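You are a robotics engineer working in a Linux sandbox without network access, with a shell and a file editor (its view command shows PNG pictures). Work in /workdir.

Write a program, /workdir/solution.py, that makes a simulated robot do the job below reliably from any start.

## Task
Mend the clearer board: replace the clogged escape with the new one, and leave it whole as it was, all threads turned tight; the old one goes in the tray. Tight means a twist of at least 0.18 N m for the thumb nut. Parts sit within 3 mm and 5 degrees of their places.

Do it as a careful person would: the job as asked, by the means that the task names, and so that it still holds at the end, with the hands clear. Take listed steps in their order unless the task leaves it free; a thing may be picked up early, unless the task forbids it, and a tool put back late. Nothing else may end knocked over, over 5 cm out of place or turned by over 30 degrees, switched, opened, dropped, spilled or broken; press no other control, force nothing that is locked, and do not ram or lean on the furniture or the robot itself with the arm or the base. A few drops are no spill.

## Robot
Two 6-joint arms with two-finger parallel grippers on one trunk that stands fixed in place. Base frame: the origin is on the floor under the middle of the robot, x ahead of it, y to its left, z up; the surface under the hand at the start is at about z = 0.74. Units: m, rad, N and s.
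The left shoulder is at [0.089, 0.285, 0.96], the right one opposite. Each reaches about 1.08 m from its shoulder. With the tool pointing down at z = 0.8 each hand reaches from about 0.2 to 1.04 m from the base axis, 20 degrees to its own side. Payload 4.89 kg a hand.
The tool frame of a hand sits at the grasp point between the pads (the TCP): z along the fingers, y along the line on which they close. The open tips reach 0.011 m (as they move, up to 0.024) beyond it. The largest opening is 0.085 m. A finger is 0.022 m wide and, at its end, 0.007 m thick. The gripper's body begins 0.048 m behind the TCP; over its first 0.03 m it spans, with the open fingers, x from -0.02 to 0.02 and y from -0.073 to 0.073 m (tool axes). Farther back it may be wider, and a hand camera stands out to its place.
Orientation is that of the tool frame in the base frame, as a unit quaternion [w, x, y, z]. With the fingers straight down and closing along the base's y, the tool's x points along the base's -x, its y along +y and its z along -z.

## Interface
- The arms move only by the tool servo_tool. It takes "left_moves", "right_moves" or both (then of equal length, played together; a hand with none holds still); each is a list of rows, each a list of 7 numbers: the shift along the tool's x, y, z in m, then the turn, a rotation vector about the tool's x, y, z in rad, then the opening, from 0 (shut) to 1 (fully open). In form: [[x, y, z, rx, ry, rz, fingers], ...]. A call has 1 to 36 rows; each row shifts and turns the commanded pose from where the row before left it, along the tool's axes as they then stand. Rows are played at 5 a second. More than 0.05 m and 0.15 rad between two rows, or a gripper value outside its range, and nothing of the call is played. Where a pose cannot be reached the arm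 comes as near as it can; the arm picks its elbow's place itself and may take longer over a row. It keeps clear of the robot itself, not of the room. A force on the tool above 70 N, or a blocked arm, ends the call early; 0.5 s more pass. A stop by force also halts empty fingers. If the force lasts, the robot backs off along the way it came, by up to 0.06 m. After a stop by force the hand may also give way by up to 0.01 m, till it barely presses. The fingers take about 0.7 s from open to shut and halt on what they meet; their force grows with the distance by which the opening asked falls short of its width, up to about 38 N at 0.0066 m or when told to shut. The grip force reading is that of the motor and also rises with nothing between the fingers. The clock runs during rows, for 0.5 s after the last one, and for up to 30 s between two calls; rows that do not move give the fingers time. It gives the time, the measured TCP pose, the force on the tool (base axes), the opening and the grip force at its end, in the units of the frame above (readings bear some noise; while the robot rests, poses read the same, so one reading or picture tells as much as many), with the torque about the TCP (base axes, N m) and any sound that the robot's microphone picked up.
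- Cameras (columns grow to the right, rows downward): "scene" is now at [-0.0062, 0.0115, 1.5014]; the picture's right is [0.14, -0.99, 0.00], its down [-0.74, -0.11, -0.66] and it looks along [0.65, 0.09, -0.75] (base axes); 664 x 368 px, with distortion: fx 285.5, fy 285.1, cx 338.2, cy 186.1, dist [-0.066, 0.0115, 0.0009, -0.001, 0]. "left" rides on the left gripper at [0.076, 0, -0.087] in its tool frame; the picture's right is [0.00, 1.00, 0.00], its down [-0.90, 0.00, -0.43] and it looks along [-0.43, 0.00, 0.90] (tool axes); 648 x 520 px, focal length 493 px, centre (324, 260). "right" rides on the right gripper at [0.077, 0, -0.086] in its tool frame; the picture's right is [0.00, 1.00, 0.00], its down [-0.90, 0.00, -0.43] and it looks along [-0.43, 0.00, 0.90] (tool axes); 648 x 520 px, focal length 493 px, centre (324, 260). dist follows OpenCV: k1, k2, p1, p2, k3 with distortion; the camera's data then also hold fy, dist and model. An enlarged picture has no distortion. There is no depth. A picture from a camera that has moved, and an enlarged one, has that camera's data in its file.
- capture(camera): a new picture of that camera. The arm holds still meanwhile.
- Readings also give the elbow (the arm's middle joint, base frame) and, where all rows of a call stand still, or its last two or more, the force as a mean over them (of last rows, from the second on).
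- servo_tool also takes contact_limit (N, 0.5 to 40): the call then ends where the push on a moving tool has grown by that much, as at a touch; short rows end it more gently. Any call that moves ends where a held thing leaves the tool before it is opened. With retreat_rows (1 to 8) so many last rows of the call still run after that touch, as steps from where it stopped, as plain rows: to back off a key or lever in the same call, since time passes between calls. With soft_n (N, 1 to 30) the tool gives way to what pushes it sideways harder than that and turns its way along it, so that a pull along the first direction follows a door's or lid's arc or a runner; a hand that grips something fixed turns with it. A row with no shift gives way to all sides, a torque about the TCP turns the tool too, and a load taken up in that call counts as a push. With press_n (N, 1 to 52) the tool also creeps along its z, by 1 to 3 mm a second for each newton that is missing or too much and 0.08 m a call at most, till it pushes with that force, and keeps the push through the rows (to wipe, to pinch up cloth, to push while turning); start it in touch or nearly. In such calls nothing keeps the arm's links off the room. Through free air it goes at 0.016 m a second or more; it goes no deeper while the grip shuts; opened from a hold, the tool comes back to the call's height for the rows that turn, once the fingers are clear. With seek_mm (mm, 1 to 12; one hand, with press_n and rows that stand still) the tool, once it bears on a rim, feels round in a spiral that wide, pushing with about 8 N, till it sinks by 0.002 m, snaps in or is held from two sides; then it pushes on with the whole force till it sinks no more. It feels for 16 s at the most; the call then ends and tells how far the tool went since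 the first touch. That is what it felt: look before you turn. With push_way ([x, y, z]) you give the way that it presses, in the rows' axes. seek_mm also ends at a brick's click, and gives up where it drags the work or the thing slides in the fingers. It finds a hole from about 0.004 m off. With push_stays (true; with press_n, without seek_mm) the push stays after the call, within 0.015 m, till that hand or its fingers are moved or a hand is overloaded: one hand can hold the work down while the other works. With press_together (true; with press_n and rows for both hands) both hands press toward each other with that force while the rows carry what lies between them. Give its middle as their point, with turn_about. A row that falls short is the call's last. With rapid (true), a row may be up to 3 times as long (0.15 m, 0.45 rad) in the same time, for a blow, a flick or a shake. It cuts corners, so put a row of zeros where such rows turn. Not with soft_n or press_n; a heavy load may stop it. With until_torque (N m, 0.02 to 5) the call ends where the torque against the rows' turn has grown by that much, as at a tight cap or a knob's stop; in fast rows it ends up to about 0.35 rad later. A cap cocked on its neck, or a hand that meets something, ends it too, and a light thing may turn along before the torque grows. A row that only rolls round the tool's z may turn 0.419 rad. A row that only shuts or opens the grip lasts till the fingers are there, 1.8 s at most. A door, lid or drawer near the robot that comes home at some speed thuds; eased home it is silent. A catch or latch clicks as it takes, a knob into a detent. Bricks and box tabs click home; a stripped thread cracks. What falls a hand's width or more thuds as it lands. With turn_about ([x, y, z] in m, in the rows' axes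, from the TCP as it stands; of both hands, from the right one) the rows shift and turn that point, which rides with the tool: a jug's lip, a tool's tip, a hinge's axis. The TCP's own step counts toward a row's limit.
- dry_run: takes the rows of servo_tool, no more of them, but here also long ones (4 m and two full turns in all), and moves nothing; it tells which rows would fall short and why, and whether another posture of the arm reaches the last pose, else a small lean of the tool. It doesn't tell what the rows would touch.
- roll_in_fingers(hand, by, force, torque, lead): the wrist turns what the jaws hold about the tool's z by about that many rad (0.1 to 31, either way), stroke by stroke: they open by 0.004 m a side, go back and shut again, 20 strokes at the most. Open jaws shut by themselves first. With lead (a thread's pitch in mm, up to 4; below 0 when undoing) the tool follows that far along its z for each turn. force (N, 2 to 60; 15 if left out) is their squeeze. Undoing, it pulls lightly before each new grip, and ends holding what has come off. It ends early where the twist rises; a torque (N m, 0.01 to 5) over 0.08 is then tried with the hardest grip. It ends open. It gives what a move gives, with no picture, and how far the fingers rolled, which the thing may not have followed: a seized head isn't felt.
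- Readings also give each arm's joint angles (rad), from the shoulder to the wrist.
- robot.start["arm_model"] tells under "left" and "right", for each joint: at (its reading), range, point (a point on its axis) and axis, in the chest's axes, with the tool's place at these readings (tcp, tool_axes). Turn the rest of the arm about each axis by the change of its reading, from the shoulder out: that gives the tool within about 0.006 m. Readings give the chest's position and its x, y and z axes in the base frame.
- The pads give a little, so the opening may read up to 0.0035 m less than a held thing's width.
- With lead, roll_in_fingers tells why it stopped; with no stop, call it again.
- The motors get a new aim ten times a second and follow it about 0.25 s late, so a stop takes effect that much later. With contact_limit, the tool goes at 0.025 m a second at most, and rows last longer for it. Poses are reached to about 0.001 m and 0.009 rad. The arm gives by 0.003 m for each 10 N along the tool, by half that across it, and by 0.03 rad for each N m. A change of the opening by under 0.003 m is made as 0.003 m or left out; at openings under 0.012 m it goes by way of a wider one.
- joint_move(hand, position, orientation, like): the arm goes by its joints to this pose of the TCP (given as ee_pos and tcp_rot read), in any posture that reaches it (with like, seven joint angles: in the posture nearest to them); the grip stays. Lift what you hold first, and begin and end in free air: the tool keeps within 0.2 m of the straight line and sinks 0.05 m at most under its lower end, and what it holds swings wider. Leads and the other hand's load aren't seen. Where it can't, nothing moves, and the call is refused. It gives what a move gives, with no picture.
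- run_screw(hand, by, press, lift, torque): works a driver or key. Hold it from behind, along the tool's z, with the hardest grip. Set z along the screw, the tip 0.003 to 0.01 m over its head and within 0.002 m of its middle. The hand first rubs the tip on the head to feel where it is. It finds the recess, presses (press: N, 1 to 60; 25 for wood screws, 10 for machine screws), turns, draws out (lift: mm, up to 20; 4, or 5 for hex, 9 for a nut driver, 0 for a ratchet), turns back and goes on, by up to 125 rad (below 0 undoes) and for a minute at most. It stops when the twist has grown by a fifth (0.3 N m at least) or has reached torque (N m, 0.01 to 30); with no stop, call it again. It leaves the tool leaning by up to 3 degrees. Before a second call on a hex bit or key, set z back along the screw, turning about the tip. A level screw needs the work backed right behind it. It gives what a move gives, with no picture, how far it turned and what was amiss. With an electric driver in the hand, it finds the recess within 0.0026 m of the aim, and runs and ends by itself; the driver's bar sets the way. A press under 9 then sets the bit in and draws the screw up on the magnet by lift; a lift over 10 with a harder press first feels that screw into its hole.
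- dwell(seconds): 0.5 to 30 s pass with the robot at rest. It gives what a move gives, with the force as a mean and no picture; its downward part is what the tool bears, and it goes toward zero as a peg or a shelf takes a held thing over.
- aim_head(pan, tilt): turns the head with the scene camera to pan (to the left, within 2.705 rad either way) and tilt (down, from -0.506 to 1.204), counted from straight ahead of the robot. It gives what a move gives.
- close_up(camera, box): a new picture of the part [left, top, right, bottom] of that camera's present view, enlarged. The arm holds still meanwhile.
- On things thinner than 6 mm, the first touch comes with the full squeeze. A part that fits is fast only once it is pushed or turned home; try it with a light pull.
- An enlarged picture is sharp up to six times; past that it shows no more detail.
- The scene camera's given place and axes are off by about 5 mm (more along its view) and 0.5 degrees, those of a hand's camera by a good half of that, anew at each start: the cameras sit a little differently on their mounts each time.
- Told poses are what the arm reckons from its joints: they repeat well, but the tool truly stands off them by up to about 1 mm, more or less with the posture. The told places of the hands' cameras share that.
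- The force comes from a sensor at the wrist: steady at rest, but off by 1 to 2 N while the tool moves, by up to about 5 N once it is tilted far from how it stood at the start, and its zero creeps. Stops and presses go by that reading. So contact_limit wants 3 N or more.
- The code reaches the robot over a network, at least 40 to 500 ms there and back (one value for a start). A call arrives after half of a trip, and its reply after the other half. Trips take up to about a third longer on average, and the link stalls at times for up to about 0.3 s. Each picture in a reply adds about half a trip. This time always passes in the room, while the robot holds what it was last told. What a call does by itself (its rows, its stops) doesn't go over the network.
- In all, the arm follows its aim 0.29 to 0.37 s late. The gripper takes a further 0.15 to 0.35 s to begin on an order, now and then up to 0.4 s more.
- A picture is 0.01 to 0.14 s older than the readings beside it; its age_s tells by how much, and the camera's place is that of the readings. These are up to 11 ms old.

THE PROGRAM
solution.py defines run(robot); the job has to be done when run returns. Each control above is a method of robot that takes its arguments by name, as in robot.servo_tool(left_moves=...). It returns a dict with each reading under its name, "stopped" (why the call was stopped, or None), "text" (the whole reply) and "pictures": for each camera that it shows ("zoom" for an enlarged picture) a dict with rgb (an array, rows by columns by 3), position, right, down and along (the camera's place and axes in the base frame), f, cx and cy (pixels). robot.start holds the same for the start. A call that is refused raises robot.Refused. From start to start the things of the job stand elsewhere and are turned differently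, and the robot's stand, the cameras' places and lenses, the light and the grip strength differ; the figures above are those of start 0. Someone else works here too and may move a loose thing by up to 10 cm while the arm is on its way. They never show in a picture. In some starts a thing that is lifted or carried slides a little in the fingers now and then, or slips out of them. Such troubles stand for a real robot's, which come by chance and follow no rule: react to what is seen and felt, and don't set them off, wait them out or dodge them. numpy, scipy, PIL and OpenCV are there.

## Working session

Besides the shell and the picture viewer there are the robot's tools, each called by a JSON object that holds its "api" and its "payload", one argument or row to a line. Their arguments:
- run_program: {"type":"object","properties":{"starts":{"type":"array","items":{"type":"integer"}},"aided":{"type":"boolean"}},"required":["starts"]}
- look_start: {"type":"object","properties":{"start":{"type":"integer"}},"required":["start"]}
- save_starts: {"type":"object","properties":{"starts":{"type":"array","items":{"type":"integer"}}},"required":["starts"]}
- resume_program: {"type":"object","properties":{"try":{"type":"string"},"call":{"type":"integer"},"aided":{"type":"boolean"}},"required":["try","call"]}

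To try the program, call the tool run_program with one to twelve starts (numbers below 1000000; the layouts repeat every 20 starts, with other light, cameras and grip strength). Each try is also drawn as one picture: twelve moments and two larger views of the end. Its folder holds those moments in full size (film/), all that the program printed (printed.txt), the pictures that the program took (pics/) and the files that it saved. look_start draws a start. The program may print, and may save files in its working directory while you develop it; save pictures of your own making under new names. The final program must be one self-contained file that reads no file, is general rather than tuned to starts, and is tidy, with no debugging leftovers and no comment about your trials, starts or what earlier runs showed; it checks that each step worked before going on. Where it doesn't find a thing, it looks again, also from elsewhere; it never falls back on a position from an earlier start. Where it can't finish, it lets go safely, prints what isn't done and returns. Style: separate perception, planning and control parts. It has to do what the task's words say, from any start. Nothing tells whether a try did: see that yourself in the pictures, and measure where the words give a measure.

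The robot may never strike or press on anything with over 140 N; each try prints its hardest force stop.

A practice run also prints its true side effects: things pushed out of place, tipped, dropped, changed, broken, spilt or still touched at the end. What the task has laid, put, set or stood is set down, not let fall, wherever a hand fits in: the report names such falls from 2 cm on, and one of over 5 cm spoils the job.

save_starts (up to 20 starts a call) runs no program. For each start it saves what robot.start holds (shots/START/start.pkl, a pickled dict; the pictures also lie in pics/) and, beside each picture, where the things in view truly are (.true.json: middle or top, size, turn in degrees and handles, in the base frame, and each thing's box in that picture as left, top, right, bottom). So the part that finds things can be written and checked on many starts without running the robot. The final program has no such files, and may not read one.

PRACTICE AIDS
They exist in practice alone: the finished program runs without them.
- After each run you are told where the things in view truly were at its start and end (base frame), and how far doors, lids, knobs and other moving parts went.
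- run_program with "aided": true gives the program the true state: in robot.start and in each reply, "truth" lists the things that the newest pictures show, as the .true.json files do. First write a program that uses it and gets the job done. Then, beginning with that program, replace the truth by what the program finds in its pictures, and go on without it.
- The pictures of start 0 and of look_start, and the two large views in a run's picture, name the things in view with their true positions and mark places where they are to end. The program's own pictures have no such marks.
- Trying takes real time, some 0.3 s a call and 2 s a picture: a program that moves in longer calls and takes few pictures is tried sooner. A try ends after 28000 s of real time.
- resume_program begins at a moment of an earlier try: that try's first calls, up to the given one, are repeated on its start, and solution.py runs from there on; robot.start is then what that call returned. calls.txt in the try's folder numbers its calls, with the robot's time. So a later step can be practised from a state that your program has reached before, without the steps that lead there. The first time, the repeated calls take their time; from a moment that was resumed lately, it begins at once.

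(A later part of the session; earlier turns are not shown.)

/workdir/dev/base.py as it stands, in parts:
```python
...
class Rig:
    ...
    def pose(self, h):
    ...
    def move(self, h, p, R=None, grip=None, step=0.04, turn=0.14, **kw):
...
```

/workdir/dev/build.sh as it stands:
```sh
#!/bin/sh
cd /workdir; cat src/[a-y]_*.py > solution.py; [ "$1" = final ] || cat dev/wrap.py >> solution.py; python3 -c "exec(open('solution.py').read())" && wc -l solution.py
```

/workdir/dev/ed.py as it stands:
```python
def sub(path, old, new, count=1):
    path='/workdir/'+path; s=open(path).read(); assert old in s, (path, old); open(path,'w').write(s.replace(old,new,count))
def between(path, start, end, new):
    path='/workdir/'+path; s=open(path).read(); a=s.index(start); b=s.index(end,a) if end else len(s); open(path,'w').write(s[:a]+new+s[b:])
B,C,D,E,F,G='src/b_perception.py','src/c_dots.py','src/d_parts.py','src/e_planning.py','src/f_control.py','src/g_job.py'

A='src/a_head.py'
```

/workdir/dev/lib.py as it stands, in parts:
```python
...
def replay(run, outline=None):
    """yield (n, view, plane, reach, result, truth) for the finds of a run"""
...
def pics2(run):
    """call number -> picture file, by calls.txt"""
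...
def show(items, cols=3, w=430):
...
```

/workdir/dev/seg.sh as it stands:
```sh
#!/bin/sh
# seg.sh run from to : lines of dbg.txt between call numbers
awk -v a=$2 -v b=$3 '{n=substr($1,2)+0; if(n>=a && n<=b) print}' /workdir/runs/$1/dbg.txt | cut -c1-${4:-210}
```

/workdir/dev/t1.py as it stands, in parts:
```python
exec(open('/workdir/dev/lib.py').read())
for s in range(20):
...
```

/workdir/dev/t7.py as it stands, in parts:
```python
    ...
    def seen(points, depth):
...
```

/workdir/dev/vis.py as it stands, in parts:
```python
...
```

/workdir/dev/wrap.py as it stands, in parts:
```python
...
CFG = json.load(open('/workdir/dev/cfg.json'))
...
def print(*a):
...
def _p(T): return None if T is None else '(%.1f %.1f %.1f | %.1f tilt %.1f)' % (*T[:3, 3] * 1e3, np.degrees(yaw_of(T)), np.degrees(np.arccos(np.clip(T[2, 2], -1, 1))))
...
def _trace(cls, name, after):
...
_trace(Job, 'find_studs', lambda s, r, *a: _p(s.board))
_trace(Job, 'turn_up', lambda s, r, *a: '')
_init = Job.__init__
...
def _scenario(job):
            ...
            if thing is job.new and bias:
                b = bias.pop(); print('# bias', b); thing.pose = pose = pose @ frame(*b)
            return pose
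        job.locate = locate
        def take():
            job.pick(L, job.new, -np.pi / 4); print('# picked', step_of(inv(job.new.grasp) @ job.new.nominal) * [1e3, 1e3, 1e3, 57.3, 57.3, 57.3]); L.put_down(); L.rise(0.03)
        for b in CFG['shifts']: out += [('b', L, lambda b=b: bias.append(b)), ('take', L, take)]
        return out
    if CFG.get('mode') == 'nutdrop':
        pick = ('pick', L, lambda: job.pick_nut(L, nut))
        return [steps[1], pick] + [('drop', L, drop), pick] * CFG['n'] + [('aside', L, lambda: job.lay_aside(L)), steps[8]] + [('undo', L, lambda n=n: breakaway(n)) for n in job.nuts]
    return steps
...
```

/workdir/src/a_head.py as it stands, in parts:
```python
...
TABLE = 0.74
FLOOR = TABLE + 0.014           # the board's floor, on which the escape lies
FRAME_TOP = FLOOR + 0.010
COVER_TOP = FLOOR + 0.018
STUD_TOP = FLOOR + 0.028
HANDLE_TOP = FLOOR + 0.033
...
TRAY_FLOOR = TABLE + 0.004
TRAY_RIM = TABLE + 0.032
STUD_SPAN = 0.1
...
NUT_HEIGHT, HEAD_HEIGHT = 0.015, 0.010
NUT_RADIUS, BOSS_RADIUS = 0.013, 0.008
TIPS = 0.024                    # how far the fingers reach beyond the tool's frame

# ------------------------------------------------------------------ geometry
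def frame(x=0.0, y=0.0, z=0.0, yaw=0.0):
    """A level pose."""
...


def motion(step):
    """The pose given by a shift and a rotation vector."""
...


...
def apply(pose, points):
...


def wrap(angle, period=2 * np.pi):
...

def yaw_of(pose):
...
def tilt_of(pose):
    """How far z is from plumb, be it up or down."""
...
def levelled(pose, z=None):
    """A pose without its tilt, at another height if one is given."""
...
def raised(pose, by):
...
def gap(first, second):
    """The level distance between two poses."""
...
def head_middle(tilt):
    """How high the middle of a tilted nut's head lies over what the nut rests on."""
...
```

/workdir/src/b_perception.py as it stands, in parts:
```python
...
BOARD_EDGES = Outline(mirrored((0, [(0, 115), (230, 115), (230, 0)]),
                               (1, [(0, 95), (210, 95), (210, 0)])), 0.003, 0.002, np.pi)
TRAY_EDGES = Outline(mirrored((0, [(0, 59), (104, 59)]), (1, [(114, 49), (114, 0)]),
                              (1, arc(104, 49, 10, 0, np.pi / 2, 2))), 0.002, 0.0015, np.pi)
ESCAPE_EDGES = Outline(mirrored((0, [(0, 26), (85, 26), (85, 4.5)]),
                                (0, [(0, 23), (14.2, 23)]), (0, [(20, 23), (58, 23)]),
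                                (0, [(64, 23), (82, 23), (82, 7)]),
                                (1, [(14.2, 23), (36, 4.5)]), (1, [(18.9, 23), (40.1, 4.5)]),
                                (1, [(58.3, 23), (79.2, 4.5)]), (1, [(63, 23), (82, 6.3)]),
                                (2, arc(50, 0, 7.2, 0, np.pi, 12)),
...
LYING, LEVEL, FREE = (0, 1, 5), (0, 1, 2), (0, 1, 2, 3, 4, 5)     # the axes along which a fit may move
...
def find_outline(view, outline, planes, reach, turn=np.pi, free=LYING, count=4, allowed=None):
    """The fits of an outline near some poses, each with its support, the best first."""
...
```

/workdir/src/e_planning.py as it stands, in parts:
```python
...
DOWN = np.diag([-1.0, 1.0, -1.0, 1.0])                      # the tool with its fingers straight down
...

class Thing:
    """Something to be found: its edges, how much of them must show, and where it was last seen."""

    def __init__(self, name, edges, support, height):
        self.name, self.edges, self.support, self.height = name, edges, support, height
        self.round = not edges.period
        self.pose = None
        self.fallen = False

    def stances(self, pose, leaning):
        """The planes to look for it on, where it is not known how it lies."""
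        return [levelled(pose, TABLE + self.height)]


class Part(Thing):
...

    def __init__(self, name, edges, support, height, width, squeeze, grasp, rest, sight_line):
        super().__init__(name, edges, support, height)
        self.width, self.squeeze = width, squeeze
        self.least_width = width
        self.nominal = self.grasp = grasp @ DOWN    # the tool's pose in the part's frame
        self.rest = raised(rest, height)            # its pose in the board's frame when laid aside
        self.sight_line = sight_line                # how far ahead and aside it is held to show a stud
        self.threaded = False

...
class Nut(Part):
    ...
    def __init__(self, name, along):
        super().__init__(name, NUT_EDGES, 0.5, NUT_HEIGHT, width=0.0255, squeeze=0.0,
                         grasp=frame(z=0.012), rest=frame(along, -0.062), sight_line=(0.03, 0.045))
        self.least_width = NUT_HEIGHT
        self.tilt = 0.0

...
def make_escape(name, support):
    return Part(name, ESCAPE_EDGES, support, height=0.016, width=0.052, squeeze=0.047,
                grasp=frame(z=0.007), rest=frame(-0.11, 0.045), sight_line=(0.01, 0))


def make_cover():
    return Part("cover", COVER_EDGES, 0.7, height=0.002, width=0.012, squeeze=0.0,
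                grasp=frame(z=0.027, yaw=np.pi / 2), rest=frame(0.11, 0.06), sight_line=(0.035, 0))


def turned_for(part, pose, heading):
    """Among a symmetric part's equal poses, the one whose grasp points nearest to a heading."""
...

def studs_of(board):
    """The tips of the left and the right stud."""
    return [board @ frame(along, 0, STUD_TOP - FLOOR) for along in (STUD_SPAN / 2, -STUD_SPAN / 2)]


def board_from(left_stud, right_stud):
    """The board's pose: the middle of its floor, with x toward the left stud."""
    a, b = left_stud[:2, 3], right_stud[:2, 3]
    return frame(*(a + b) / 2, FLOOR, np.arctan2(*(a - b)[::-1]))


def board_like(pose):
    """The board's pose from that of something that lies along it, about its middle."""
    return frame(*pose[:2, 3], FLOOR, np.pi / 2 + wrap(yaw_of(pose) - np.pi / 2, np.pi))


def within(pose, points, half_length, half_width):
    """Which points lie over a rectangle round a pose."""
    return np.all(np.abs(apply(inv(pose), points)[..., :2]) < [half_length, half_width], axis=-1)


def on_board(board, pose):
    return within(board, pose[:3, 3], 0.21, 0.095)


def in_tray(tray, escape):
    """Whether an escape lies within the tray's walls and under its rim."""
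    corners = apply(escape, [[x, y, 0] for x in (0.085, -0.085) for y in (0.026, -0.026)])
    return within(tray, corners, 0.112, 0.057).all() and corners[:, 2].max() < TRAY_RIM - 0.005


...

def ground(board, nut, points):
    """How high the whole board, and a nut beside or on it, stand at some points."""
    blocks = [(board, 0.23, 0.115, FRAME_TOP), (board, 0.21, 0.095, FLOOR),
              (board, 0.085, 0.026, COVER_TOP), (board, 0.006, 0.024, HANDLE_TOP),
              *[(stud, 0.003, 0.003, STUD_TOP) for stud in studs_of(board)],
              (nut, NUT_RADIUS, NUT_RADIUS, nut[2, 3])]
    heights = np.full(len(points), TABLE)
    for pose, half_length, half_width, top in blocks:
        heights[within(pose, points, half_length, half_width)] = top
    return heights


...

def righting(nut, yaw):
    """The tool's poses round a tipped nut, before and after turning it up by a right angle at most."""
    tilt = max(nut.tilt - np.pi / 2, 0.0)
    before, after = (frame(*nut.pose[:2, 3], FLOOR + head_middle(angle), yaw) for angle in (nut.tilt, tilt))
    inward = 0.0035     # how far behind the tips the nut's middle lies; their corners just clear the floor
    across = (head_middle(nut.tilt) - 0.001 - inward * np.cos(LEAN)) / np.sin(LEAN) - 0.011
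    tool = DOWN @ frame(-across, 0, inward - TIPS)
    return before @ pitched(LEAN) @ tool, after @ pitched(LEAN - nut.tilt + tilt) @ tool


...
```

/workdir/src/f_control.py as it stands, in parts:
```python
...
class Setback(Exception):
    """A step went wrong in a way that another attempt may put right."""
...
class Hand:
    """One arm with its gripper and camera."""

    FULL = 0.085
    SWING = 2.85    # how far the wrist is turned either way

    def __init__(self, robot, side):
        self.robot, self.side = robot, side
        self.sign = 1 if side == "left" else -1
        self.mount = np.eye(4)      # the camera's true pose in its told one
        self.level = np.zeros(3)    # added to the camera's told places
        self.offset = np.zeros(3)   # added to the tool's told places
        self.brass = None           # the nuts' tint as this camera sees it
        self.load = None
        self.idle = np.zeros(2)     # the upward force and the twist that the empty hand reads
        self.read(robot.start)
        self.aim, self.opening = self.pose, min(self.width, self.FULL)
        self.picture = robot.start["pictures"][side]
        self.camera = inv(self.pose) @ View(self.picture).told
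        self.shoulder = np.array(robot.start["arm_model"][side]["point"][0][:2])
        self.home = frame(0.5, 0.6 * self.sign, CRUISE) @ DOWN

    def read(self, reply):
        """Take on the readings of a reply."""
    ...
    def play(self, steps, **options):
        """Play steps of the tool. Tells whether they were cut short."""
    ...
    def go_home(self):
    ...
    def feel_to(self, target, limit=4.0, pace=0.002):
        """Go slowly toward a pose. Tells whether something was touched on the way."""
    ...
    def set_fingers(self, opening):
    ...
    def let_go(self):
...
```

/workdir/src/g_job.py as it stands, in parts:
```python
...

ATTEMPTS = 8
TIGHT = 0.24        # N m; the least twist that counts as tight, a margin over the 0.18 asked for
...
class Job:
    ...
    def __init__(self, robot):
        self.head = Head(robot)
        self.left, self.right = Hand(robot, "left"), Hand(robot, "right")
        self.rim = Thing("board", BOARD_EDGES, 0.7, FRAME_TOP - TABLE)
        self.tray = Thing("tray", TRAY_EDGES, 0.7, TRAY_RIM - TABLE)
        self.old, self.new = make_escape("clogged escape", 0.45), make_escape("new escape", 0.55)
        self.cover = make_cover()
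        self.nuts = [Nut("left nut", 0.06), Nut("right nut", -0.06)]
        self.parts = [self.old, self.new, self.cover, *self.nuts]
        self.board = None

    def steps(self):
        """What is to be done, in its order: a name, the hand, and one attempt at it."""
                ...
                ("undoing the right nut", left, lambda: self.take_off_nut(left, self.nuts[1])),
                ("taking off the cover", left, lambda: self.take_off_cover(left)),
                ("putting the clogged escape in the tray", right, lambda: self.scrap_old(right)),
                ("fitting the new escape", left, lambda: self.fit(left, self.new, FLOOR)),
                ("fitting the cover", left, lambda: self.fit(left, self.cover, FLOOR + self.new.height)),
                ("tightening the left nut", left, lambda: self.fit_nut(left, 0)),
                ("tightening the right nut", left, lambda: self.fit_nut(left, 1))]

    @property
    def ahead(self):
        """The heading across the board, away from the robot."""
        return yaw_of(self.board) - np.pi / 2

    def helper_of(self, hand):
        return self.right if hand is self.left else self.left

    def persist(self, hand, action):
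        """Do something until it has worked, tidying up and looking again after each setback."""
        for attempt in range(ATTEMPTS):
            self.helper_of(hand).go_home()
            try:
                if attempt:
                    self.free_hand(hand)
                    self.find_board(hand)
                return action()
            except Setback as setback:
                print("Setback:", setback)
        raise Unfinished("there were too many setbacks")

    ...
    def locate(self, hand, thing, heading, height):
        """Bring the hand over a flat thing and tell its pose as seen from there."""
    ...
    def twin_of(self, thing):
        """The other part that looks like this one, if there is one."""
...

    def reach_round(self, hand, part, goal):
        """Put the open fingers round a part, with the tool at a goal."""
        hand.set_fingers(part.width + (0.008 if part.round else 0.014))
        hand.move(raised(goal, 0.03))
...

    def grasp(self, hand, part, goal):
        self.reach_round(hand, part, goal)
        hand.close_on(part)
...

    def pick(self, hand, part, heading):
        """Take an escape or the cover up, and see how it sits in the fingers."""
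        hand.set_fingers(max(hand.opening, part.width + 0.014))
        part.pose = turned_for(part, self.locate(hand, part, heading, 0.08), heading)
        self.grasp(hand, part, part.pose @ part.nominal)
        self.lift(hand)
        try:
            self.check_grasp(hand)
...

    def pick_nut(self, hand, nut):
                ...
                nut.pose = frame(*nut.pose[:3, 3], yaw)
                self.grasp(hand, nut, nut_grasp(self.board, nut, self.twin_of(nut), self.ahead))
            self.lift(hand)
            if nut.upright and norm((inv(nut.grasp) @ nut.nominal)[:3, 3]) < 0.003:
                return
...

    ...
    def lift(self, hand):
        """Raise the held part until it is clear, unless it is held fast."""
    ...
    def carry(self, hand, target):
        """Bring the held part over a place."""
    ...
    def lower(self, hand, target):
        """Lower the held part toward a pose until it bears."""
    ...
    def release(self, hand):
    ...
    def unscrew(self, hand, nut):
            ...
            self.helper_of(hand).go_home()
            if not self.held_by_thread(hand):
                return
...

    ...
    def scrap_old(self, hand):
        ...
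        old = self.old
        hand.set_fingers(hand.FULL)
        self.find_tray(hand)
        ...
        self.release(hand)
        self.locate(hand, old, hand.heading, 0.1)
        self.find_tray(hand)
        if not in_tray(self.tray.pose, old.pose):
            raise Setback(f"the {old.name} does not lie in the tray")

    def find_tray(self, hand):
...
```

View /workdir/pics/m.png

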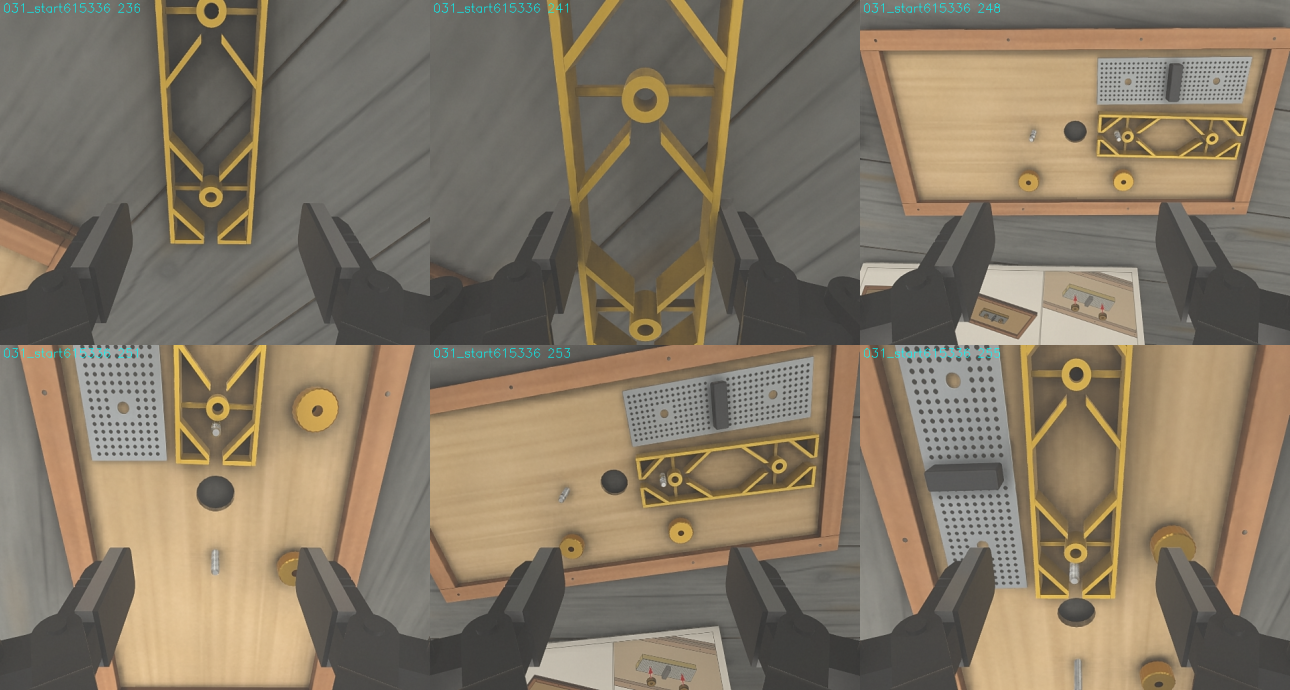

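```bash
cd /workdir; cp -r src src_v5; python3 - <<'E'
exec(open('dev/ed.py').read())
sub(A,'''TIPS = 0.024                    # how far the fingers reach beyond the tool's frame
''','''TIPS = 0.024                    # how far the shut fingers reach beyond the tool's frame
FULL = 0.085                    # their largest opening
''')
sub(F,'''    FULL = 0.085
''','')
s=open('/workdir/'+F).read().replace('self.FULL','FULL'); open('/workdir/'+F,'w').write(s)
s=open('/workdir/'+G).read().replace('hand.FULL','FULL'); open('/workdir/'+G,'w').write(s)

between(E,'class Thing:','    def stances(self, pose, leaning):\n        """The planes','''def studs_of(board):
    """The tips of the left and the right stud."""
    return [board @ frame(along, 0, STUD_TOP - FLOOR) for along in (STUD_SPAN / 2, -STUD_SPAN / 2)]


def walls(half_length, half_width, half_thickness, top):
    """Four walls round a middle. A block is the pose of a top face, its half length and its half width."""
    return [block for side in (1, -1)
            for block in ((frame(side * half_length, 0, top), half_thickness, half_width),
                          (frame(0, side * half_width, top), half_length + half_thickness, half_thickness))]


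BOARD_BLOCKS = [(frame(), 0.23, 0.115), *walls(0.22, 0.105, 0.01, FRAME_TOP - FLOOR),
                *[(stud, 0.003, 0.003) for stud in studs_of(frame())]]
TRAY_BLOCKS = [(frame(z=TRAY_FLOOR - TRAY_RIM), 0.114, 0.059), *walls(0.114, 0.059, 0.002, 0.0)]
ESCAPE_BLOCKS = [(frame(), 0.085, 0.026)]
COVER_BLOCKS = [*ESCAPE_BLOCKS, (frame(z=HANDLE_TOP - COVER_TOP), 0.006, 0.024)]
NUT_BLOCKS = [(frame(), NUT_RADIUS, NUT_RADIUS)]


class Thing:
    """Something to be found: its edges, how much of them must show, its bulk, and where it was last seen."""

    def __init__(self, name, edges, support, blocks, height):
        self.name, self.edges, self.support, self.blocks, self.height = name, edges, support, blocks, height
        self.round = not edges.period
        self.pose = None
        self.fallen = False

''')
sub(E,'''    def __init__(self, name, edges, support, height, width, squeeze, grasp, rest, sight_line):
        super().__init__(name, edges, support, height)
        self.width, self.squeeze = width, squeeze
        self.least_width = width
''','''    def __init__(self, name, edges, support, blocks, height, width, play, squeeze, grasp, rest, sight_line):
        super().__init__(name, edges, support, blocks, height)
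        self.width = self.least_width = width
        self.play, self.squeeze = play, squeeze     # the room between the open fingers; the opening to hold it
''')
sub(E,'''    def stances(self, pose, leaning):
        level =''','''    @property
    def grasp_error(self):
        """How far from the proper place the fingers hold it."""
        return norm((self.grasp - self.nominal)[:3, 3])

    def stances(self, pose, leaning):
        level =''')
sub(E,'''NUT_EDGES, 0.5, NUT_HEIGHT, width=0.0255, squeeze=0.0,''','''NUT_EDGES, 0.5, NUT_BLOCKS, NUT_HEIGHT, width=0.0255, play=0.008, squeeze=0.0,''')
sub(E,'''ESCAPE_EDGES, support, height=0.016, width=0.052, squeeze=0.047,''','''ESCAPE_EDGES, support, ESCAPE_BLOCKS, 0.016, width=0.052, play=0.014, squeeze=0.047,''')
sub(E,'''COVER_EDGES, 0.7, height=0.002, width=0.012, squeeze=0.0,''','''COVER_EDGES, 0.7, COVER_BLOCKS, 0.002, width=0.012, play=0.014, squeeze=0.0,''')
sub(E,'''def studs_of(board):
    """The tips of the left and the right stud."""
    return [board @ frame(along, 0, STUD_TOP - FLOOR) for along in (STUD_SPAN / 2, -STUD_SPAN / 2)]


def board_from''','def board_from')
between(E,'def ground(board','def righting','''def depth_in(blocks, points):
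    """How far the deepest of some points lies under the table's top or that of a block."""
    depths = [-apply(inv(top), points)[within(top, points, *halves), 2] for top, *halves in blocks]
    return np.concatenate([TABLE - points[:, 2], *depths]).max()


def clearest(part, tools, blocks, slack):
    """Of the tool's poses round a part, the first that need be raised least to clear all blocks, so raised."""
    reach = TIPS - 0.013 * (part.width / FULL) ** 3 + 0.0015
    fingers = np.array([(x, side * ((part.width + part.play) / 2 + out), reach - 2 * max(out - 0.008, 0))
                        for x in np.linspace(-1, 1, 7) * (0.01 + part.play / 4)
                        for out in np.linspace(-0.002, 0.025, 12) for side in (1, -1)])
    rises = [max(depth_in(blocks, apply(tool, fingers)), 0.0) for tool in tools]
    return next(raised(tool, rise) for tool, rise in zip(tools, rises) if rise < min(rises) + slack)


def flat_grasp(part, blocks):
    """The tool's pose round the cover's handle or an escape, which is taken nearer an end if hemmed in."""
    shifts = (0, 0.025, -0.025, 0.045, -0.045) if part.edges is ESCAPE_EDGES else (0,)
    return clearest(part, [part.pose @ frame(shift) @ part.nominal for shift in shifts], blocks, 0.003)


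def nut_grasp(nut, blocks, heading):
    """The tool's pose round a loose nut: where the fingers get deepest, as near a heading as may be."""
    height = nut.pose[2, 3] - NUT_HEIGHT + head_middle(nut.tilt) - 0.007 + TIPS
    turns = sorted(np.arange(-6, 6) * np.pi / 12, key=abs)
    if nut.on_side:
        turns = [wrap(yaw_of(nut.pose) + turn - heading, np.pi) for turn in turns[:1] + turns[::-1]]
    tools = [frame(*nut.pose[:2, 3], height, heading + turn) @ frame(shift) @ DOWN
             for shift in (0, 0.004, -0.004, 0.008, -0.008) for turn in turns]
    return clearest(nut, tools, blocks, 0.0005)


''')

sub(G,'ATTEMPTS = 8','ATTEMPTS = 10')
sub(G,'Thing("board", BOARD_EDGES, 0.7, FRAME_TOP','Thing("board", BOARD_EDGES, 0.7, [], FRAME_TOP')
sub(G,'Thing("tray", TRAY_EDGES, 0.7, TRAY_RIM','Thing("tray", TRAY_EDGES, 0.7, TRAY_BLOCKS, TRAY_RIM')
sub(G,'''        self.board = None
''','''        self.board = None
        self.snags = []     # where a part lay, and a block for what the fingers met beside it
''')
between(G,'    def reach_round(self','    def grasp(self','''    def blocks_round(self, part):
        """All that is known to stand where it may keep the fingers from a part."""
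        others = [(thing.pose, thing.blocks) for thing in (self.tray, *self.parts)
                  if thing is not part and thing.pose is not None]
        return [*[(pose @ top, *halves) for pose, blocks in [(self.board, BOARD_BLOCKS), *others]
                  for top, *halves in blocks],
                *[block for pose, block in self.snags if gap(pose, part.pose) < 0.005]]

    def reach_round(self, hand, part, goal):
        """Put the open fingers round a part, with the tool at a goal."""
        hand.set_fingers(part.width + part.play)
        hand.move(raised(goal, 0.03))
        if hand.feel_to(goal, pace=0.004) and hand.pose[2, 3] > goal[2, 3] + 0.004:
            self.snags.append((part.pose, (hand.pose @ frame(z=0.015) @ DOWN, 0.005, hand.opening / 2 + 0.01)))
            raise Setback(f"the fingers met something beside the {part.name}")
        self.snags.clear()

''')
sub(G,'''        hand.set_fingers(max(hand.opening, part.width + 0.014))
        part.pose = turned_for(part, self.locate(hand, part, heading, 0.08), heading)
        self.grasp(hand, part, part.pose @ part.nominal)
        self.lift(hand)
''','''        hand.set_fingers(max(hand.opening, part.width + part.play))
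        part.pose = turned_for(part, self.locate(hand, part, heading, 0.08), heading)
        self.grasp(hand, part, flat_grasp(part, self.blocks_round(part)))
        self.lift(hand)
        if part.grasp_error > 0.007:
            raise Setback(f"the {part.name} was hemmed in, and has to be taken anew from a free place")
''')
sub(G,'nut_grasp(self.board, nut, self.twin_of(nut), self.ahead)','nut_grasp(nut, self.blocks_round(nut), self.ahead)')
sub(G,'norm((inv(nut.grasp) @ nut.nominal)[:3, 3]) < 0.003','nut.grasp_error < 0.003')
sub(G,'''            self.helper_of(hand).go_home()
            if not self.held_by_thread''','''            if not self.held_by_thread''')
sub(G,'''        hand.set_fingers(FULL)
        self.find_tray(hand)
        self.pick''','''        hand.set_fingers(FULL)
        if on_board(self.board, old.pose):
            self.find_tray(hand)
        elif self.scrapped(hand):
            return
        self.pick''')
sub(G,'''        self.locate(hand, old, hand.heading, 0.1)
        self.find_tray(hand)
        if not in_tray(self.tray.pose, old.pose):
            raise Setback(f"the {old.name} does not lie in the tray")
''','''        if not self.scrapped(hand):
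            raise Setback(f"the {old.name} does not lie in the tray")

    def scrapped(self, hand):
        """Whether the clogged escape is seen to lie in the tray."""
        self.locate(hand, self.old, np.pi / 4, 0.1)
        self.find_tray(hand)
        return in_tray(self.tray.pose, self.old.pose)
''')
E
awk 'length>110{print FILENAME": "FNR": "length}' src/*.py; dev/build.sh; grep -n "held_by_thread" -B8 -A3 src/g_job.py | sed -n 1,16p
```

```text
src/e_planning.py: 54: 111
src/e_planning.py: 172: 111
src/g_job.py: 235: 111
1687 solution.py
361-    def unscrew(self, hand, nut):
362-        """Undo a nut stroke by stroke, until it comes away."""
363-        nut.pose, nut.tilt = turned_for(nut, nut.pose, self.ahead), 0.0
364-        self.reach_round(hand, nut, nut.pose @ nut.nominal)
365-        self.hold_board(hand)
366-        for _ in range(14):
367-            self.regrip(hand, nut, -hand.SWING)
368-            self.turn_nut(hand, 2 * hand.SWING)
369:            if not self.held_by_thread(hand):
370-                return
371-        raise Unfinished(f"the {nut.name} does not come off")
372-
--
381-    def turn_nut(self, hand, angle, **options):
382-        """Turn the held nut along its thread. Tells whether that was cut short."""
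383-        nut, before = hand.load, hand.wound
```

```bash
cd /workdir; python3 - <<'E'
exec(open('dev/ed.py').read())
sub(E,'''self.play, self.squeeze = play, squeeze     # the room between the open fingers; the opening to hold it''','''self.play, self.squeeze = play, squeeze     # the room left by the open fingers; the opening to hold it''')
sub(E,'''# the room left by the open fingers; the opening to hold it''','''# the open fingers' room; the opening that holds it''')
sub(E,'''"""Of the tool's poses round a part, the first that need be raised least to clear all blocks, so raised."""''','''"""Of some poses of the tool round a part, the first that clears all blocks with the least raising."""''')
sub(G,'''            self.snags.append((part.pose, (hand.pose @ frame(z=0.015) @ DOWN, 0.005, hand.opening / 2 + 0.01)))
''','''            block = hand.pose @ frame(z=0.015) @ DOWN, 0.005, hand.opening / 2 + 0.01
            self.snags.append((part.pose, block))
''')
sub('dev/wrap.py','''    if CFG.get('mode') == 'nutdrop':''','''    if CFG.get('mode') == 'escdrop':
        def fall(p):
            if L.load is None: return
            new = job.new; spot = turned_for(new, levelled(job.board @ frame(p[0], p[1], 0, p[2]), FLOOR + new.height), job.ahead - np.pi / 2)
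            job.carry(L, spot); print('# fall', p)
            if p[3]: job.lower(L, spot); job.release(L)
            else: new.pose, new.fallen = L.pose @ inv(new.grasp), True; L.let_go(); L.play([np.zeros(6)] * 5)
        take = ('take', L, lambda: job.pick(L, job.new, -np.pi / 4)); out = steps[:6]
        ps = CFG['places'] + [[round(float(v), 3) for v in rng.uniform([0.0, -0.02, -0.15], [0.24, 0.015, 0.15])] + [0] for _ in range(CFG['n'])]
        for p in ps: out += [take, ('fall', L, lambda p=p: fall(p))]
        return out + steps[6:8]
    if CFG.get('mode') == 'nutdrop':''')
sub('dev/wrap.py',"_trace(Job, 'turn_up'","_trace(Job, 'grasp', lambda s, r, h, p, g: (p.name, 'in board', _p(inv(s.board) @ p.pose), (p.grasp - p.nominal)[:3, 3] * 1e3))\n_trace(Job, 'turn_up'")
E
awk 'length>110{print FILENAME": "FNR": "length}' src/*.py; dev/build.sh
echo '{"mode":"escdrop","places":[[0.115,0.0,0,0],[-0.11,0.062,0,1],[0.112,-0.012,0.05,0]],"n":3}' > dev/cfg.json
```

```text
1700 solution.py
```

{"api": "run_program", "payload": {
  "starts": [615336,3,9,14],
  "aided": true
}}

```text
start 615336: the program ran to its end; ended at 3170 s after 605 calls; force stops 0; side effects: none; picture: runs/032_start615336/film.png
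truly, at the start (base frame, m): clearer board middle [0.581, 0.019, 0.761], turned -81.0 degrees; new escape middle [0.653, 0.384, 0.748], turned 132.0 degrees; perforated cover middle [0.581, 0.019, 0.778], turned -81.0 degrees; thumb nut middle [0.573, 0.068, 0.78], turned -81.0 degrees; thumb nut middle [0.589, -0.031, 0.78], turned -81.0 degrees; clogged escape middle [0.581, 0.019, 0.762], turned -81.0 degrees; tray top [0.54, -0.317, 0.744], turned -86.0 degrees; tray middle [0.54, -0.317, 0.756], turned -86.0 degrees; leaflet middle [0.909, -0.048, 0.873], turned -82.0 degrees
truly, at the end (base frame, m): clearer board middle [0.581, 0.019, 0.761], turned -81.0 degrees; new escape middle [0.591, 0.051, 0.775], turned 104.0 degrees; perforated cover middle [0.505, 0.118, 0.762], turned -81.0 degrees; thumb nut middle [0.633, 0.087, 0.762], turned -87.0 degrees; thumb nut middle [0.651, -0.031, 0.762], turned -82.0 degrees; clogged escape middle [0.542, -0.317, 0.752], turned -175.0 degrees; tray top [0.54, -0.317, 0.744], turned -86.0 degrees; separator middle [0.625, -0.811, 0.792], turned 0.0 degrees; separator middle [0.625, -0.846, 0.792], turned 0.0 degrees; separator middle [0.625, -0.879, 0.792], turned 0.0 degrees; tray middle [0.54, -0.317, 0.756], turned -86.0 degrees
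[230] # fall [0.115, 0.0, 0, 0]
[241] Setback: the new escape was hemmed in, and has to be taken anew from a free place
[244] Setback: the new escape is not between the fingers as it should be
[260] # fall [-0.11, 0.062, 0, 1]
[271] Setback: the new escape was hemmed in, and has to be taken anew from a free place
[289] # fall [0.112, -0.012, 0.05, 0]
[305] # fall [0.229, 0.013, 0.058, 0]
[317] # fall [0.223, 0.006, 0.117, 0]
[331] # fall [0.025, -0.014, 0.017, 0]
[358] Setback: the new escape is nowhere to be seen
[387] Setback: the new escape is nowhere to be seen
[416] Setback: the new escape is nowhere to be seen
[442] Setback: the new escape is nowhere to be seen
[471] Setback: the new escape is nowhere to be seen
[500] Setback: the new escape is nowhere to be seen
[526] Setback: the new escape is nowhere to be seen
[552] Setback: the new escape is nowhere to be seen
[578] Setback: the new escape is nowhere to be seen
[604] Setback: the new escape is nowhere to be seen
[604] Stopped, as there were too many setbacks. Not done: fitting the new escape, fitting the cover.

start 3: the program ran to its end; ended at 1052 s after 400 calls; force stops 0; side effects: none; picture: runs/032_start3/film.png
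truly, at the start (base frame, m): clearer board middle [0.422, 0.051, 0.761], turned -90.0 degrees; new escape middle [0.59, 0.446, 0.748], turned -25.0 degrees; perforated cover middle [0.422, 0.051, 0.778], turned -90.0 degrees; thumb nut middle [0.422, 0.101, 0.78], turned -90.0 degrees; thumb nut middle [0.422, 0.001, 0.78], turned -90.0 degrees; clogged escape middle [0.422, 0.051, 0.762], turned -90.0 degrees; tray top [0.606, -0.273, 0.744], turned -98.0 degrees; tray middle [0.606, -0.273, 0.756], turned -98.0 degrees; leaflet middle [0.843, 0.062, 0.873], turned -77.0 degrees; clay plant pot middle [0.9, -0.39, 0.81], turned -98.0 degrees
truly, at the end (base frame, m): clearer board middle [0.418, 0.052, 0.761], turned -91.0 degrees; new escape middle [0.418, 0.052, 0.762], turned -90.0 degrees; perforated cover middle [0.418, 0.052, 0.778], turned -91.0 degrees; thumb nut middle [0.482, 0.11, 0.762], turned -104.0 degrees; thumb nut middle [0.479, -0.01, 0.762], turned -94.0 degrees; clogged escape middle [0.606, -0.274, 0.752], turned 171.0 degrees; tray top [0.606, -0.273, 0.744], turned -98.0 degrees; separator middle [0.525, -0.761, 0.792], turned 0.0 degrees; separator middle [0.525, -0.796, 0.792], turned 0.0 degrees; separator middle [0.525, -0.829, 0.792], turned 0.0 degrees
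[249] # fall [0.115, 0.0, 0, 0]
[260] Setback: the new escape was hemmed in, and has to be taken anew from a free place
[278] # fall [-0.11, 0.062, 0, 1]
[289] Setback: the new escape was hemmed in, and has to be taken anew from a free place
[307] # fall [0.112, -0.012, 0.05, 0]
[321] # fall [0.095, -0.017, -0.04, 0]
[337] # fall [0.239, -0.009, 0.13, 0]
[353] # fall [0.144, -0.0, -0.139, 0]

start 9: the program ran to its end; ended at 1101 s after 393 calls; force stops 0; side effects: none; picture: runs/032_start9/film.png
truly, at the start (base frame, m): clearer board middle [0.65, 0.017, 0.761], turned -89.0 degrees; new escape middle [0.588, 0.382, 0.748], turned -120.0 degrees; perforated cover middle [0.65, 0.017, 0.778], turned -89.0 degrees; thumb nut middle [0.649, 0.067, 0.78], turned -89.0 degrees; thumb nut middle [0.65, -0.033, 0.78], turned -89.0 degrees; clogged escape middle [0.65, 0.017, 0.762], turned -89.0 degrees; tray top [0.634, -0.328, 0.744], turned -110.0 degrees; tray middle [0.634, -0.328, 0.756], turned -110.0 degrees
truly, at the end (base frame, m): clearer board middle [0.646, 0.017, 0.761], turned -90.0 degrees; new escape middle [0.646, 0.017, 0.762], turned -90.0 degrees; perforated cover middle [0.646, 0.017, 0.778], turned -90.0 degrees; thumb nut middle [0.708, 0.077, 0.762], turned -107.0 degrees; thumb nut middle [0.708, -0.043, 0.762], turned -99.0 degrees; clogged escape middle [0.633, -0.329, 0.752], turned 160.0 degrees; tray top [0.634, -0.328, 0.744], turned -110.0 degrees; separator middle [0.625, -0.861, 0.792], turned 0.0 degrees; separator middle [0.625, -0.896, 0.792], turned 0.0 degrees; tray middle [0.634, -0.328, 0.756], turned -110.0 degrees; separator middle [0.625, -0.929, 0.792], turned 0.0 degrees
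[231] # fall [0.115, 0.0, 0, 0]
[242] Setback: the new escape was hemmed in, and has to be taken anew from a free place
[260] # fall [-0.11, 0.062, 0, 1]
[271] Setback: the new escape was hemmed in, and has to be taken anew from a free place
[289] # fall [0.112, -0.012, 0.05, 0]
[303] # fall [0.114, 0.008, 0.149, 0]
[314] Setback: the new escape was hemmed in, and has to be taken anew from a free place
[332] # fall [0.068, 0.011, 0.133, 0]
[346] # fall [0.141, 0.015, -0.063, 0]

start 14: the program ran to its end; ended at 1082 s after 396 calls; force stops 0; side effects: none; picture: runs/032_start14/film.png
truly, at the start (base frame, m): clearer board middle [0.763, 0.132, 0.761], turned -98.0 degrees; new escape middle [0.662, 0.443, 0.748], turned -12.0 degrees; perforated cover middle [0.763, 0.132, 0.778], turned -98.0 degrees; thumb nut middle [0.77, 0.182, 0.78], turned -98.0 degrees; thumb nut middle [0.756, 0.083, 0.78], turned -98.0 degrees; clogged escape middle [0.763, 0.132, 0.762], turned -98.0 degrees; tray top [0.671, -0.233, 0.744], turned -84.0 degrees; tray middle [0.671, -0.233, 0.756], turned -84.0 degrees
truly, at the end (base frame, m): clearer board middle [0.759, 0.134, 0.761], turned -98.0 degrees; new escape middle [0.758, 0.134, 0.762], turned -98.0 degrees; perforated cover middle [0.759, 0.133, 0.778], turned -98.0 degrees; thumb nut middle [0.829, 0.183, 0.762], turned -133.0 degrees; thumb nut middle [0.811, 0.064, 0.762], turned -133.0 degrees; clogged escape middle [0.671, -0.235, 0.752], turned -174.0 degrees; tray top [0.671, -0.233, 0.744], turned -84.0 degrees; separator middle [0.725, -0.711, 0.792], turned 0.0 degrees; separator middle [0.725, -0.746, 0.792], turned 0.0 degrees; separator middle [0.725, -0.779, 0.792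], turned 0.0 degrees; comb section middle [0.569, -0.892, 0.794], turned -92.0 degrees; comb section middle [0.651, -0.892, 0.794], turned -87.0 degrees
[232] # fall [0.115, 0.0, 0, 0]
[243] Setback: the new escape was hemmed in, and has to be taken anew from a free place
[261] # fall [-0.11, 0.062, 0, 1]
[272] Setback: the new escape was hemmed in, and has to be taken anew from a free place
[290] # fall [0.112, -0.012, 0.05, 0]
[304] # fall [0.03, -0.011, 0.081, 0]
[315] Setback: the new escape was hemmed in, and has to be taken anew from a free place
[333] # fall [0.051, 0.011, 0.133, 0]
[349] # fall [0.235, 0.013, -0.019, 0]
```

```bash
cd /workdir; dev/seg.sh 032_start615336 330 345 230; python3 - <<'E'
exec(open('dev/lib.py').read())
P=pics2('032_start615336'); ks=[k for k in sorted(P) if k>331][:6]; print(ks)
show([('032_start615336',k) for k in ks],3,430)
E
```

```text
[330]    l t952 8 rows  [555.7 167.2 814.3] j7 -1.169 F [0.4, 1.0, -0.2] Tz -0.01 w 0.0518 18.7  
[331]    l t954 7 rows  [589.5  44.8 814.5] j7 -0.991 F [-0.3, 1.0, -0.3] Tz -0.01 w 0.0518 19.2  
[331] >>> # fall [0.025, -0.014, 0.017, 0]
[332]    l t955 1 rows  [589.5  44.8 814.5] j7 -0.991 F [-0.4, 0.8, 0.0] Tz -0.01 w 0.064 0.0  
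[333]    l t957 5 rows  [589.5  44.8 814.5] j7 -0.991 F [-0.5, 0.8, 0.2] Tz -0.02 w 0.064 0.1  
[333] >>> fitting the new escape
[334]    l t959 1 rows  [589.4  44.9 814.6] j7 -0.99 F [0.1, 0.8, 0.1] Tz -0.01 w 0.0672 0.2  
[335]    l t961 7 rows  [591.6  29.2 887.4] j7 -0.969 F [-0.1, 1.4, 0.3] Tz -0.01 w 0.0672 0.1  
[336]    TRUE [('new esc', 0.591, 0.051, 0.775, 104.0, 35)]
[336]   sight new escape 30 (590.7 45.3 788.0 | -79.9 tilt 0.0) -> None [[0.34, 0.34, 0.32]]
[337]    l t995 17 rows  [551.4  45.2 982.9] j7 0.429 F [0.6, 0.1, 0.5] Tz -0.01 w 0.0672 0.1  
[338]   sight new escape 6 (590.7 45.3 788.0 | -79.9 tilt 0.0) -> None [[0.22, 0.2, 0.18]]
[339]    l t1012 19 rows  [ 497.3  600.  1049.3] j7 -0.675 F [0.3, -0.1, 0.5] Tz 0.01 w 0.0672 0.1  
[341]   find ESCAPE_EDGES (600.0 0.0 756.0 | -0.0 tilt 0.0) [0.72, 0.27, 0.23, 0.15] (552.4 -323.6 756.0 | 4.6 tilt 0.0)
[342]   find ESCAPE_EDGES (552.4 -323.6 756.0 | 4.6 tilt 0.0) [0.82, 0.77, 0.77, 0.77] (553.7 -324.4 756.0 | 4.7 tilt 0.0)
[343]    l t1027 29 rows  [ 567.6 -324.1  838.3] j7 0.904 F [0.3, 0.4, 0.5] Tz -0.01 w 0.0672 0.1  
[344]   sight new escape 30 (553.7 -324.4 788.0 | 4.7 tilt 0.0) -> None [[0.29, 0.28, 0.23]]
[345]    l t1061 17 rows  [622.   19.4 982. ] j7 0.422 F [0.3, 0.3, 0.7] Tz 0.0 w 0.0672 0.1  
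[336, 338, 341, 342, 344, 346]
```

View /workdir/pics/m.png

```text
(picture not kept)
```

```bash
cd /workdir; for r in 032_start3 032_start9 032_start14; do echo $r; grep -o "^\[[0-9]*\]\|>>> [a-z ]*\|('clearer'[^)]*)" runs/$r/dbg.txt | awk '/^\[/{n=$0;next}{print n,$0}' | cut -c1-90 | head -24; done
```

```text
032_start3
[4] ('clearer', 0.422, 0.051, 0.761, -90.0, 0)
[30] >>> gauging the right hand
[48] >>> gauging the left hand
[67] >>> undoing the left nut
[131] >>> undoing the right nut
[135] ('clearer', 0.421, 0.051, 0.761, -90.0, 0)
[196] >>> taking off the cover
[199] ('clearer', 0.421, 0.052, 0.761, -90.0, 0)
[211] >>> putting the clogged escape in the tray
[236] >>> take
[245] >>> fall
[249] >>> 
[251] >>> take
[260] >>> 
[276] >>> fall
[278] >>> 
[282] >>> take
[285] ('clearer', 0.418, 0.052, 0.761, -91.0, 0)
[289] >>> 
[305] >>> fall
[307] >>> 
[309] >>> take
[319] >>> fall
[321] >>> 
032_start9
[4] ('clearer', 0.65, 0.017, 0.761, -89.0, 0)
[11] >>> gauging the right hand
[29] >>> gauging the left hand
[48] >>> undoing the left nut
[113] >>> undoing the right nut
[178] >>> taking off the cover
[193] >>> putting the clogged escape in the tray
[218] >>> take
[227] >>> fall
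[231] >>> 
[233] >>> take
[242] >>> 
[258] >>> fall
[260] >>> 
[264] >>> take
[267] ('clearer', 0.646, 0.017, 0.761, -90.0, 0)
[271] >>> 
[287] >>> fall
[289] >>> 
[291] >>> take
[301] >>> fall
[303] >>> 
[305] >>> take
[314] >>> 
032_start14
[4] ('clearer', 0.763, 0.132, 0.761, -98.0, 0)
[11] >>> gauging the right hand
[29] >>> gauging the left hand
[48] >>> undoing the left nut
[112] >>> undoing the right nut
[116] ('clearer', 0.763, 0.133, 0.761, -98.0, 0)
[179] >>> taking off the cover
[194] >>> putting the clogged escape in the tray
[219] >>> take
[228] >>> fall
[232] >>> 
[234] >>> take
[243] >>> 
[259] >>> fall
[261] >>> 
[265] >>> take
[268] ('clearer', 0.759, 0.134, 0.761, -98.0, 0)
[272] >>> 
[288] >>> fall
[290] >>> 
[292] >>> take
[302] >>> fall
[304] >>> 
[306] >>> take
```

```bash
cd /workdir; cat src/c_dots.py | sed -n 1,75p; cat > dev/steep.py <<'E'
exec(open('/workdir/dev/lib.py').read())
new=make_escape('new',0.55)
def propped(part, pose, rolls, pitches):
    out=[]
    for roll in rolls:
        for pitch in pitches:
            lean=motion([0,0,0,roll,pitch,0]); drop=np.abs(lean[2,:3])@[0.085,0.026,part.height]
            out.append(levelled(pose,FLOOR+drop)@lean)
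    return out
for n,v,kw,r,truth in replay('032_start615336','ESCAPE_EDGES'):
    if n!=336: continue
    exp=kw['planes'][0]
    for rolls,pitches in (((0,.3,-.3,.6,-.6),(0,.15,-.15,.3,-.3)),((0,.25,-.25,.5,-.5,.75,-.75),(0,.2,-.2)),((0,.4,-.4,.8,-.8),(0,.25,-.25))):
        t=time.process_time(); f=find_outline(v,ESCAPE_EDGES,propped(new,exp,rolls,pitches),0.04,0.4,FREE)
        print(len(rolls)*len(pitches),'%.1fs'%(time.process_time()-t),[round(q,2) for _,q in f[:6]],f[0][0][:3,3],np.degrees(tilt_of(f[0][0])))
    break
E
python3 dev/steep.py
```

```text
def dark_spots(rgb, radius):
    """The middles of small, round, dark spots of about that radius, in pixels."""
    grey = np.log(rgb.mean(2) + 8)
    blob = cv2.GaussianBlur(grey, (0, 0), 1.06 * radius) - cv2.GaussianBlur(grey, (0, 0), 0.62 * radius)
    peak = (blob == cv2.dilate(blob, np.ones((5, 5), np.uint8))) & (blob > 0.035)
    rim = int(radius) + 2
    peak[:rim] = peak[-rim:] = peak[:, :rim] = peak[:, -rim:] = False
    v, u = np.nonzero(peak)
    gu, gv = (blob[v, u + 1] - blob[v, u - 1]) / 2, (blob[v + 1, u] - blob[v - 1, u]) / 2
    uu = blob[v, u + 1] + blob[v, u - 1] - 2 * blob[v, u]
    vv = blob[v + 1, u] + blob[v - 1, u] - 2 * blob[v, u]
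    uv = (blob[v + 1, u + 1] + blob[v - 1, u - 1] - blob[v + 1, u - 1] - blob[v - 1, u + 1]) / 4
    det = uu * vv - uv ** 2
    round_ = det > 0.17 * (uu + vv) ** 2
    det = np.where(round_, det, 1)
    return np.c_[u - (vv * gu - uv * gv) / det, v - (uu * gv - uv * gu) / det][round_]


def square_grid(spots):
    """The largest square grid among the spots: whole-numbered cells and their pixels."""
    best = np.zeros((0, 2), int), np.zeros((0, 2))
    if len(spots) < 30:
        return best
    near = spots[cKDTree(spots).query(spots, 5)[1][:, 1:]] - spots[:, None]
    near = np.take_along_axis(near, np.argsort(np.arctan2(near[..., 1], near[..., 0]))[..., None], 1)
    a, b = (near[:, 0] - near[:, 2]) / 2, (near[:, 1] - near[:, 3]) / 2
    area = a[:, 0] * b[:, 1] - a[:, 1] * b[:, 0]
    skew = norm(near[:, 0] + near[:, 2], axis=1) + norm(near[:, 1] + near[:, 3], axis=1)
    seeds = np.argsort(skew / np.sqrt(np.maximum(area, 1e-6)))[:8]
    for seed in seeds[area[seeds] > 9]:
        to_grid = inv(np.r_[np.c_[a[seed], b[seed], spots[seed]], [[0, 0, 1]]])
        for reach, slack in ((2.3, 0.2), (4, 0.2), (7, 0.2), (12, 0.2), (20, 0.2), (40, 0.12), (40, 0.12)):
            cells = cv2.perspectiveTransform(spots[None], to_grid)[0]
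            fits = (np.abs(cells - np.round(cells)).max(1) < slack) & (norm(cells, axis=1) < reach)
            to_grid = cv2.findHomography(spots[fits], np.round(cells[fits]))[0] if fits.sum() >= 8 else None
            if to_grid is None:
                break
        else:
            if fits.sum() > len(best[0]):
                best = np.round(cells[fits]).astype(int), spots[fits]
    return best


def perforated(cells):
    """Which cells of the cover's 5 mm grid hold a perforation."""
    i, j = np.abs(cells).T
    return (i >= 2) & (i <= 16) & (j <= 4) & ~((np.abs(i - 10) <= 1) & (j <= 1))


def cover_dots(view, guess):
    """The cover's perforations as points in its own frame and as pixels, or None."""
    cells, pixels = square_grid(dark_spots(view.rgb, 0.00125 * view.scale(guess[:3, 3])))
    options = [grid + [i, j] for grid in (cells * [1, -1], cells[:, ::-1])
               for i in range(-16, 17) for j in range(-4, 5)]
    counts = np.array([perforated(option).sum() for option in options])
    if counts.max() < 70 or np.sort(counts)[-2] > counts.max() - 3:
        return None
    cells = options[counts.argmax()]
    points, pixels = np.pad(0.005 * cells, ((0, 0), (0, 1)))[perforated(cells)], pixels[perforated(cells)]
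    expected = view.project(apply(guess, points))
    if ((expected - expected.mean(0)) * (pixels - pixels.mean(0))).sum() < 0:
        points = -points
    return points, pixels


def fit_dots(view, guess, free=FREE):
    """The cover's pose from its perforations, or None."""
    dots = cover_dots(view, guess)
    if dots is None:
        return None
    (points, pixels), pose = dots, guess

    def misfit(values):
        return (view.project(apply(pose @ motion(values @ spread), points)) - pixels).ravel()

25 8.7s [np.float64(0.85), np.float64(0.85), np.float64(0.85), np.float64(0.56), np.float64(0.53), np.float64(0.51)] [0.5958 0.0525 0.7825] 35.187624609366296
21 7.9s [np.float64(0.85), np.float64(0.54), np.float64(0.51), np.float64(0.48), np.float64(0.47), np.float64(0.42)] [0.5958 0.0525 0.7825] 35.18636949698562
15 6.6s [np.float64(0.85), np.float64(0.4), np.float64(0.36), np.float64(0.34), np.float64(0.3), np.float64(0.29)] [0.5958 0.0525 0.7825] 35.18748278950778
```

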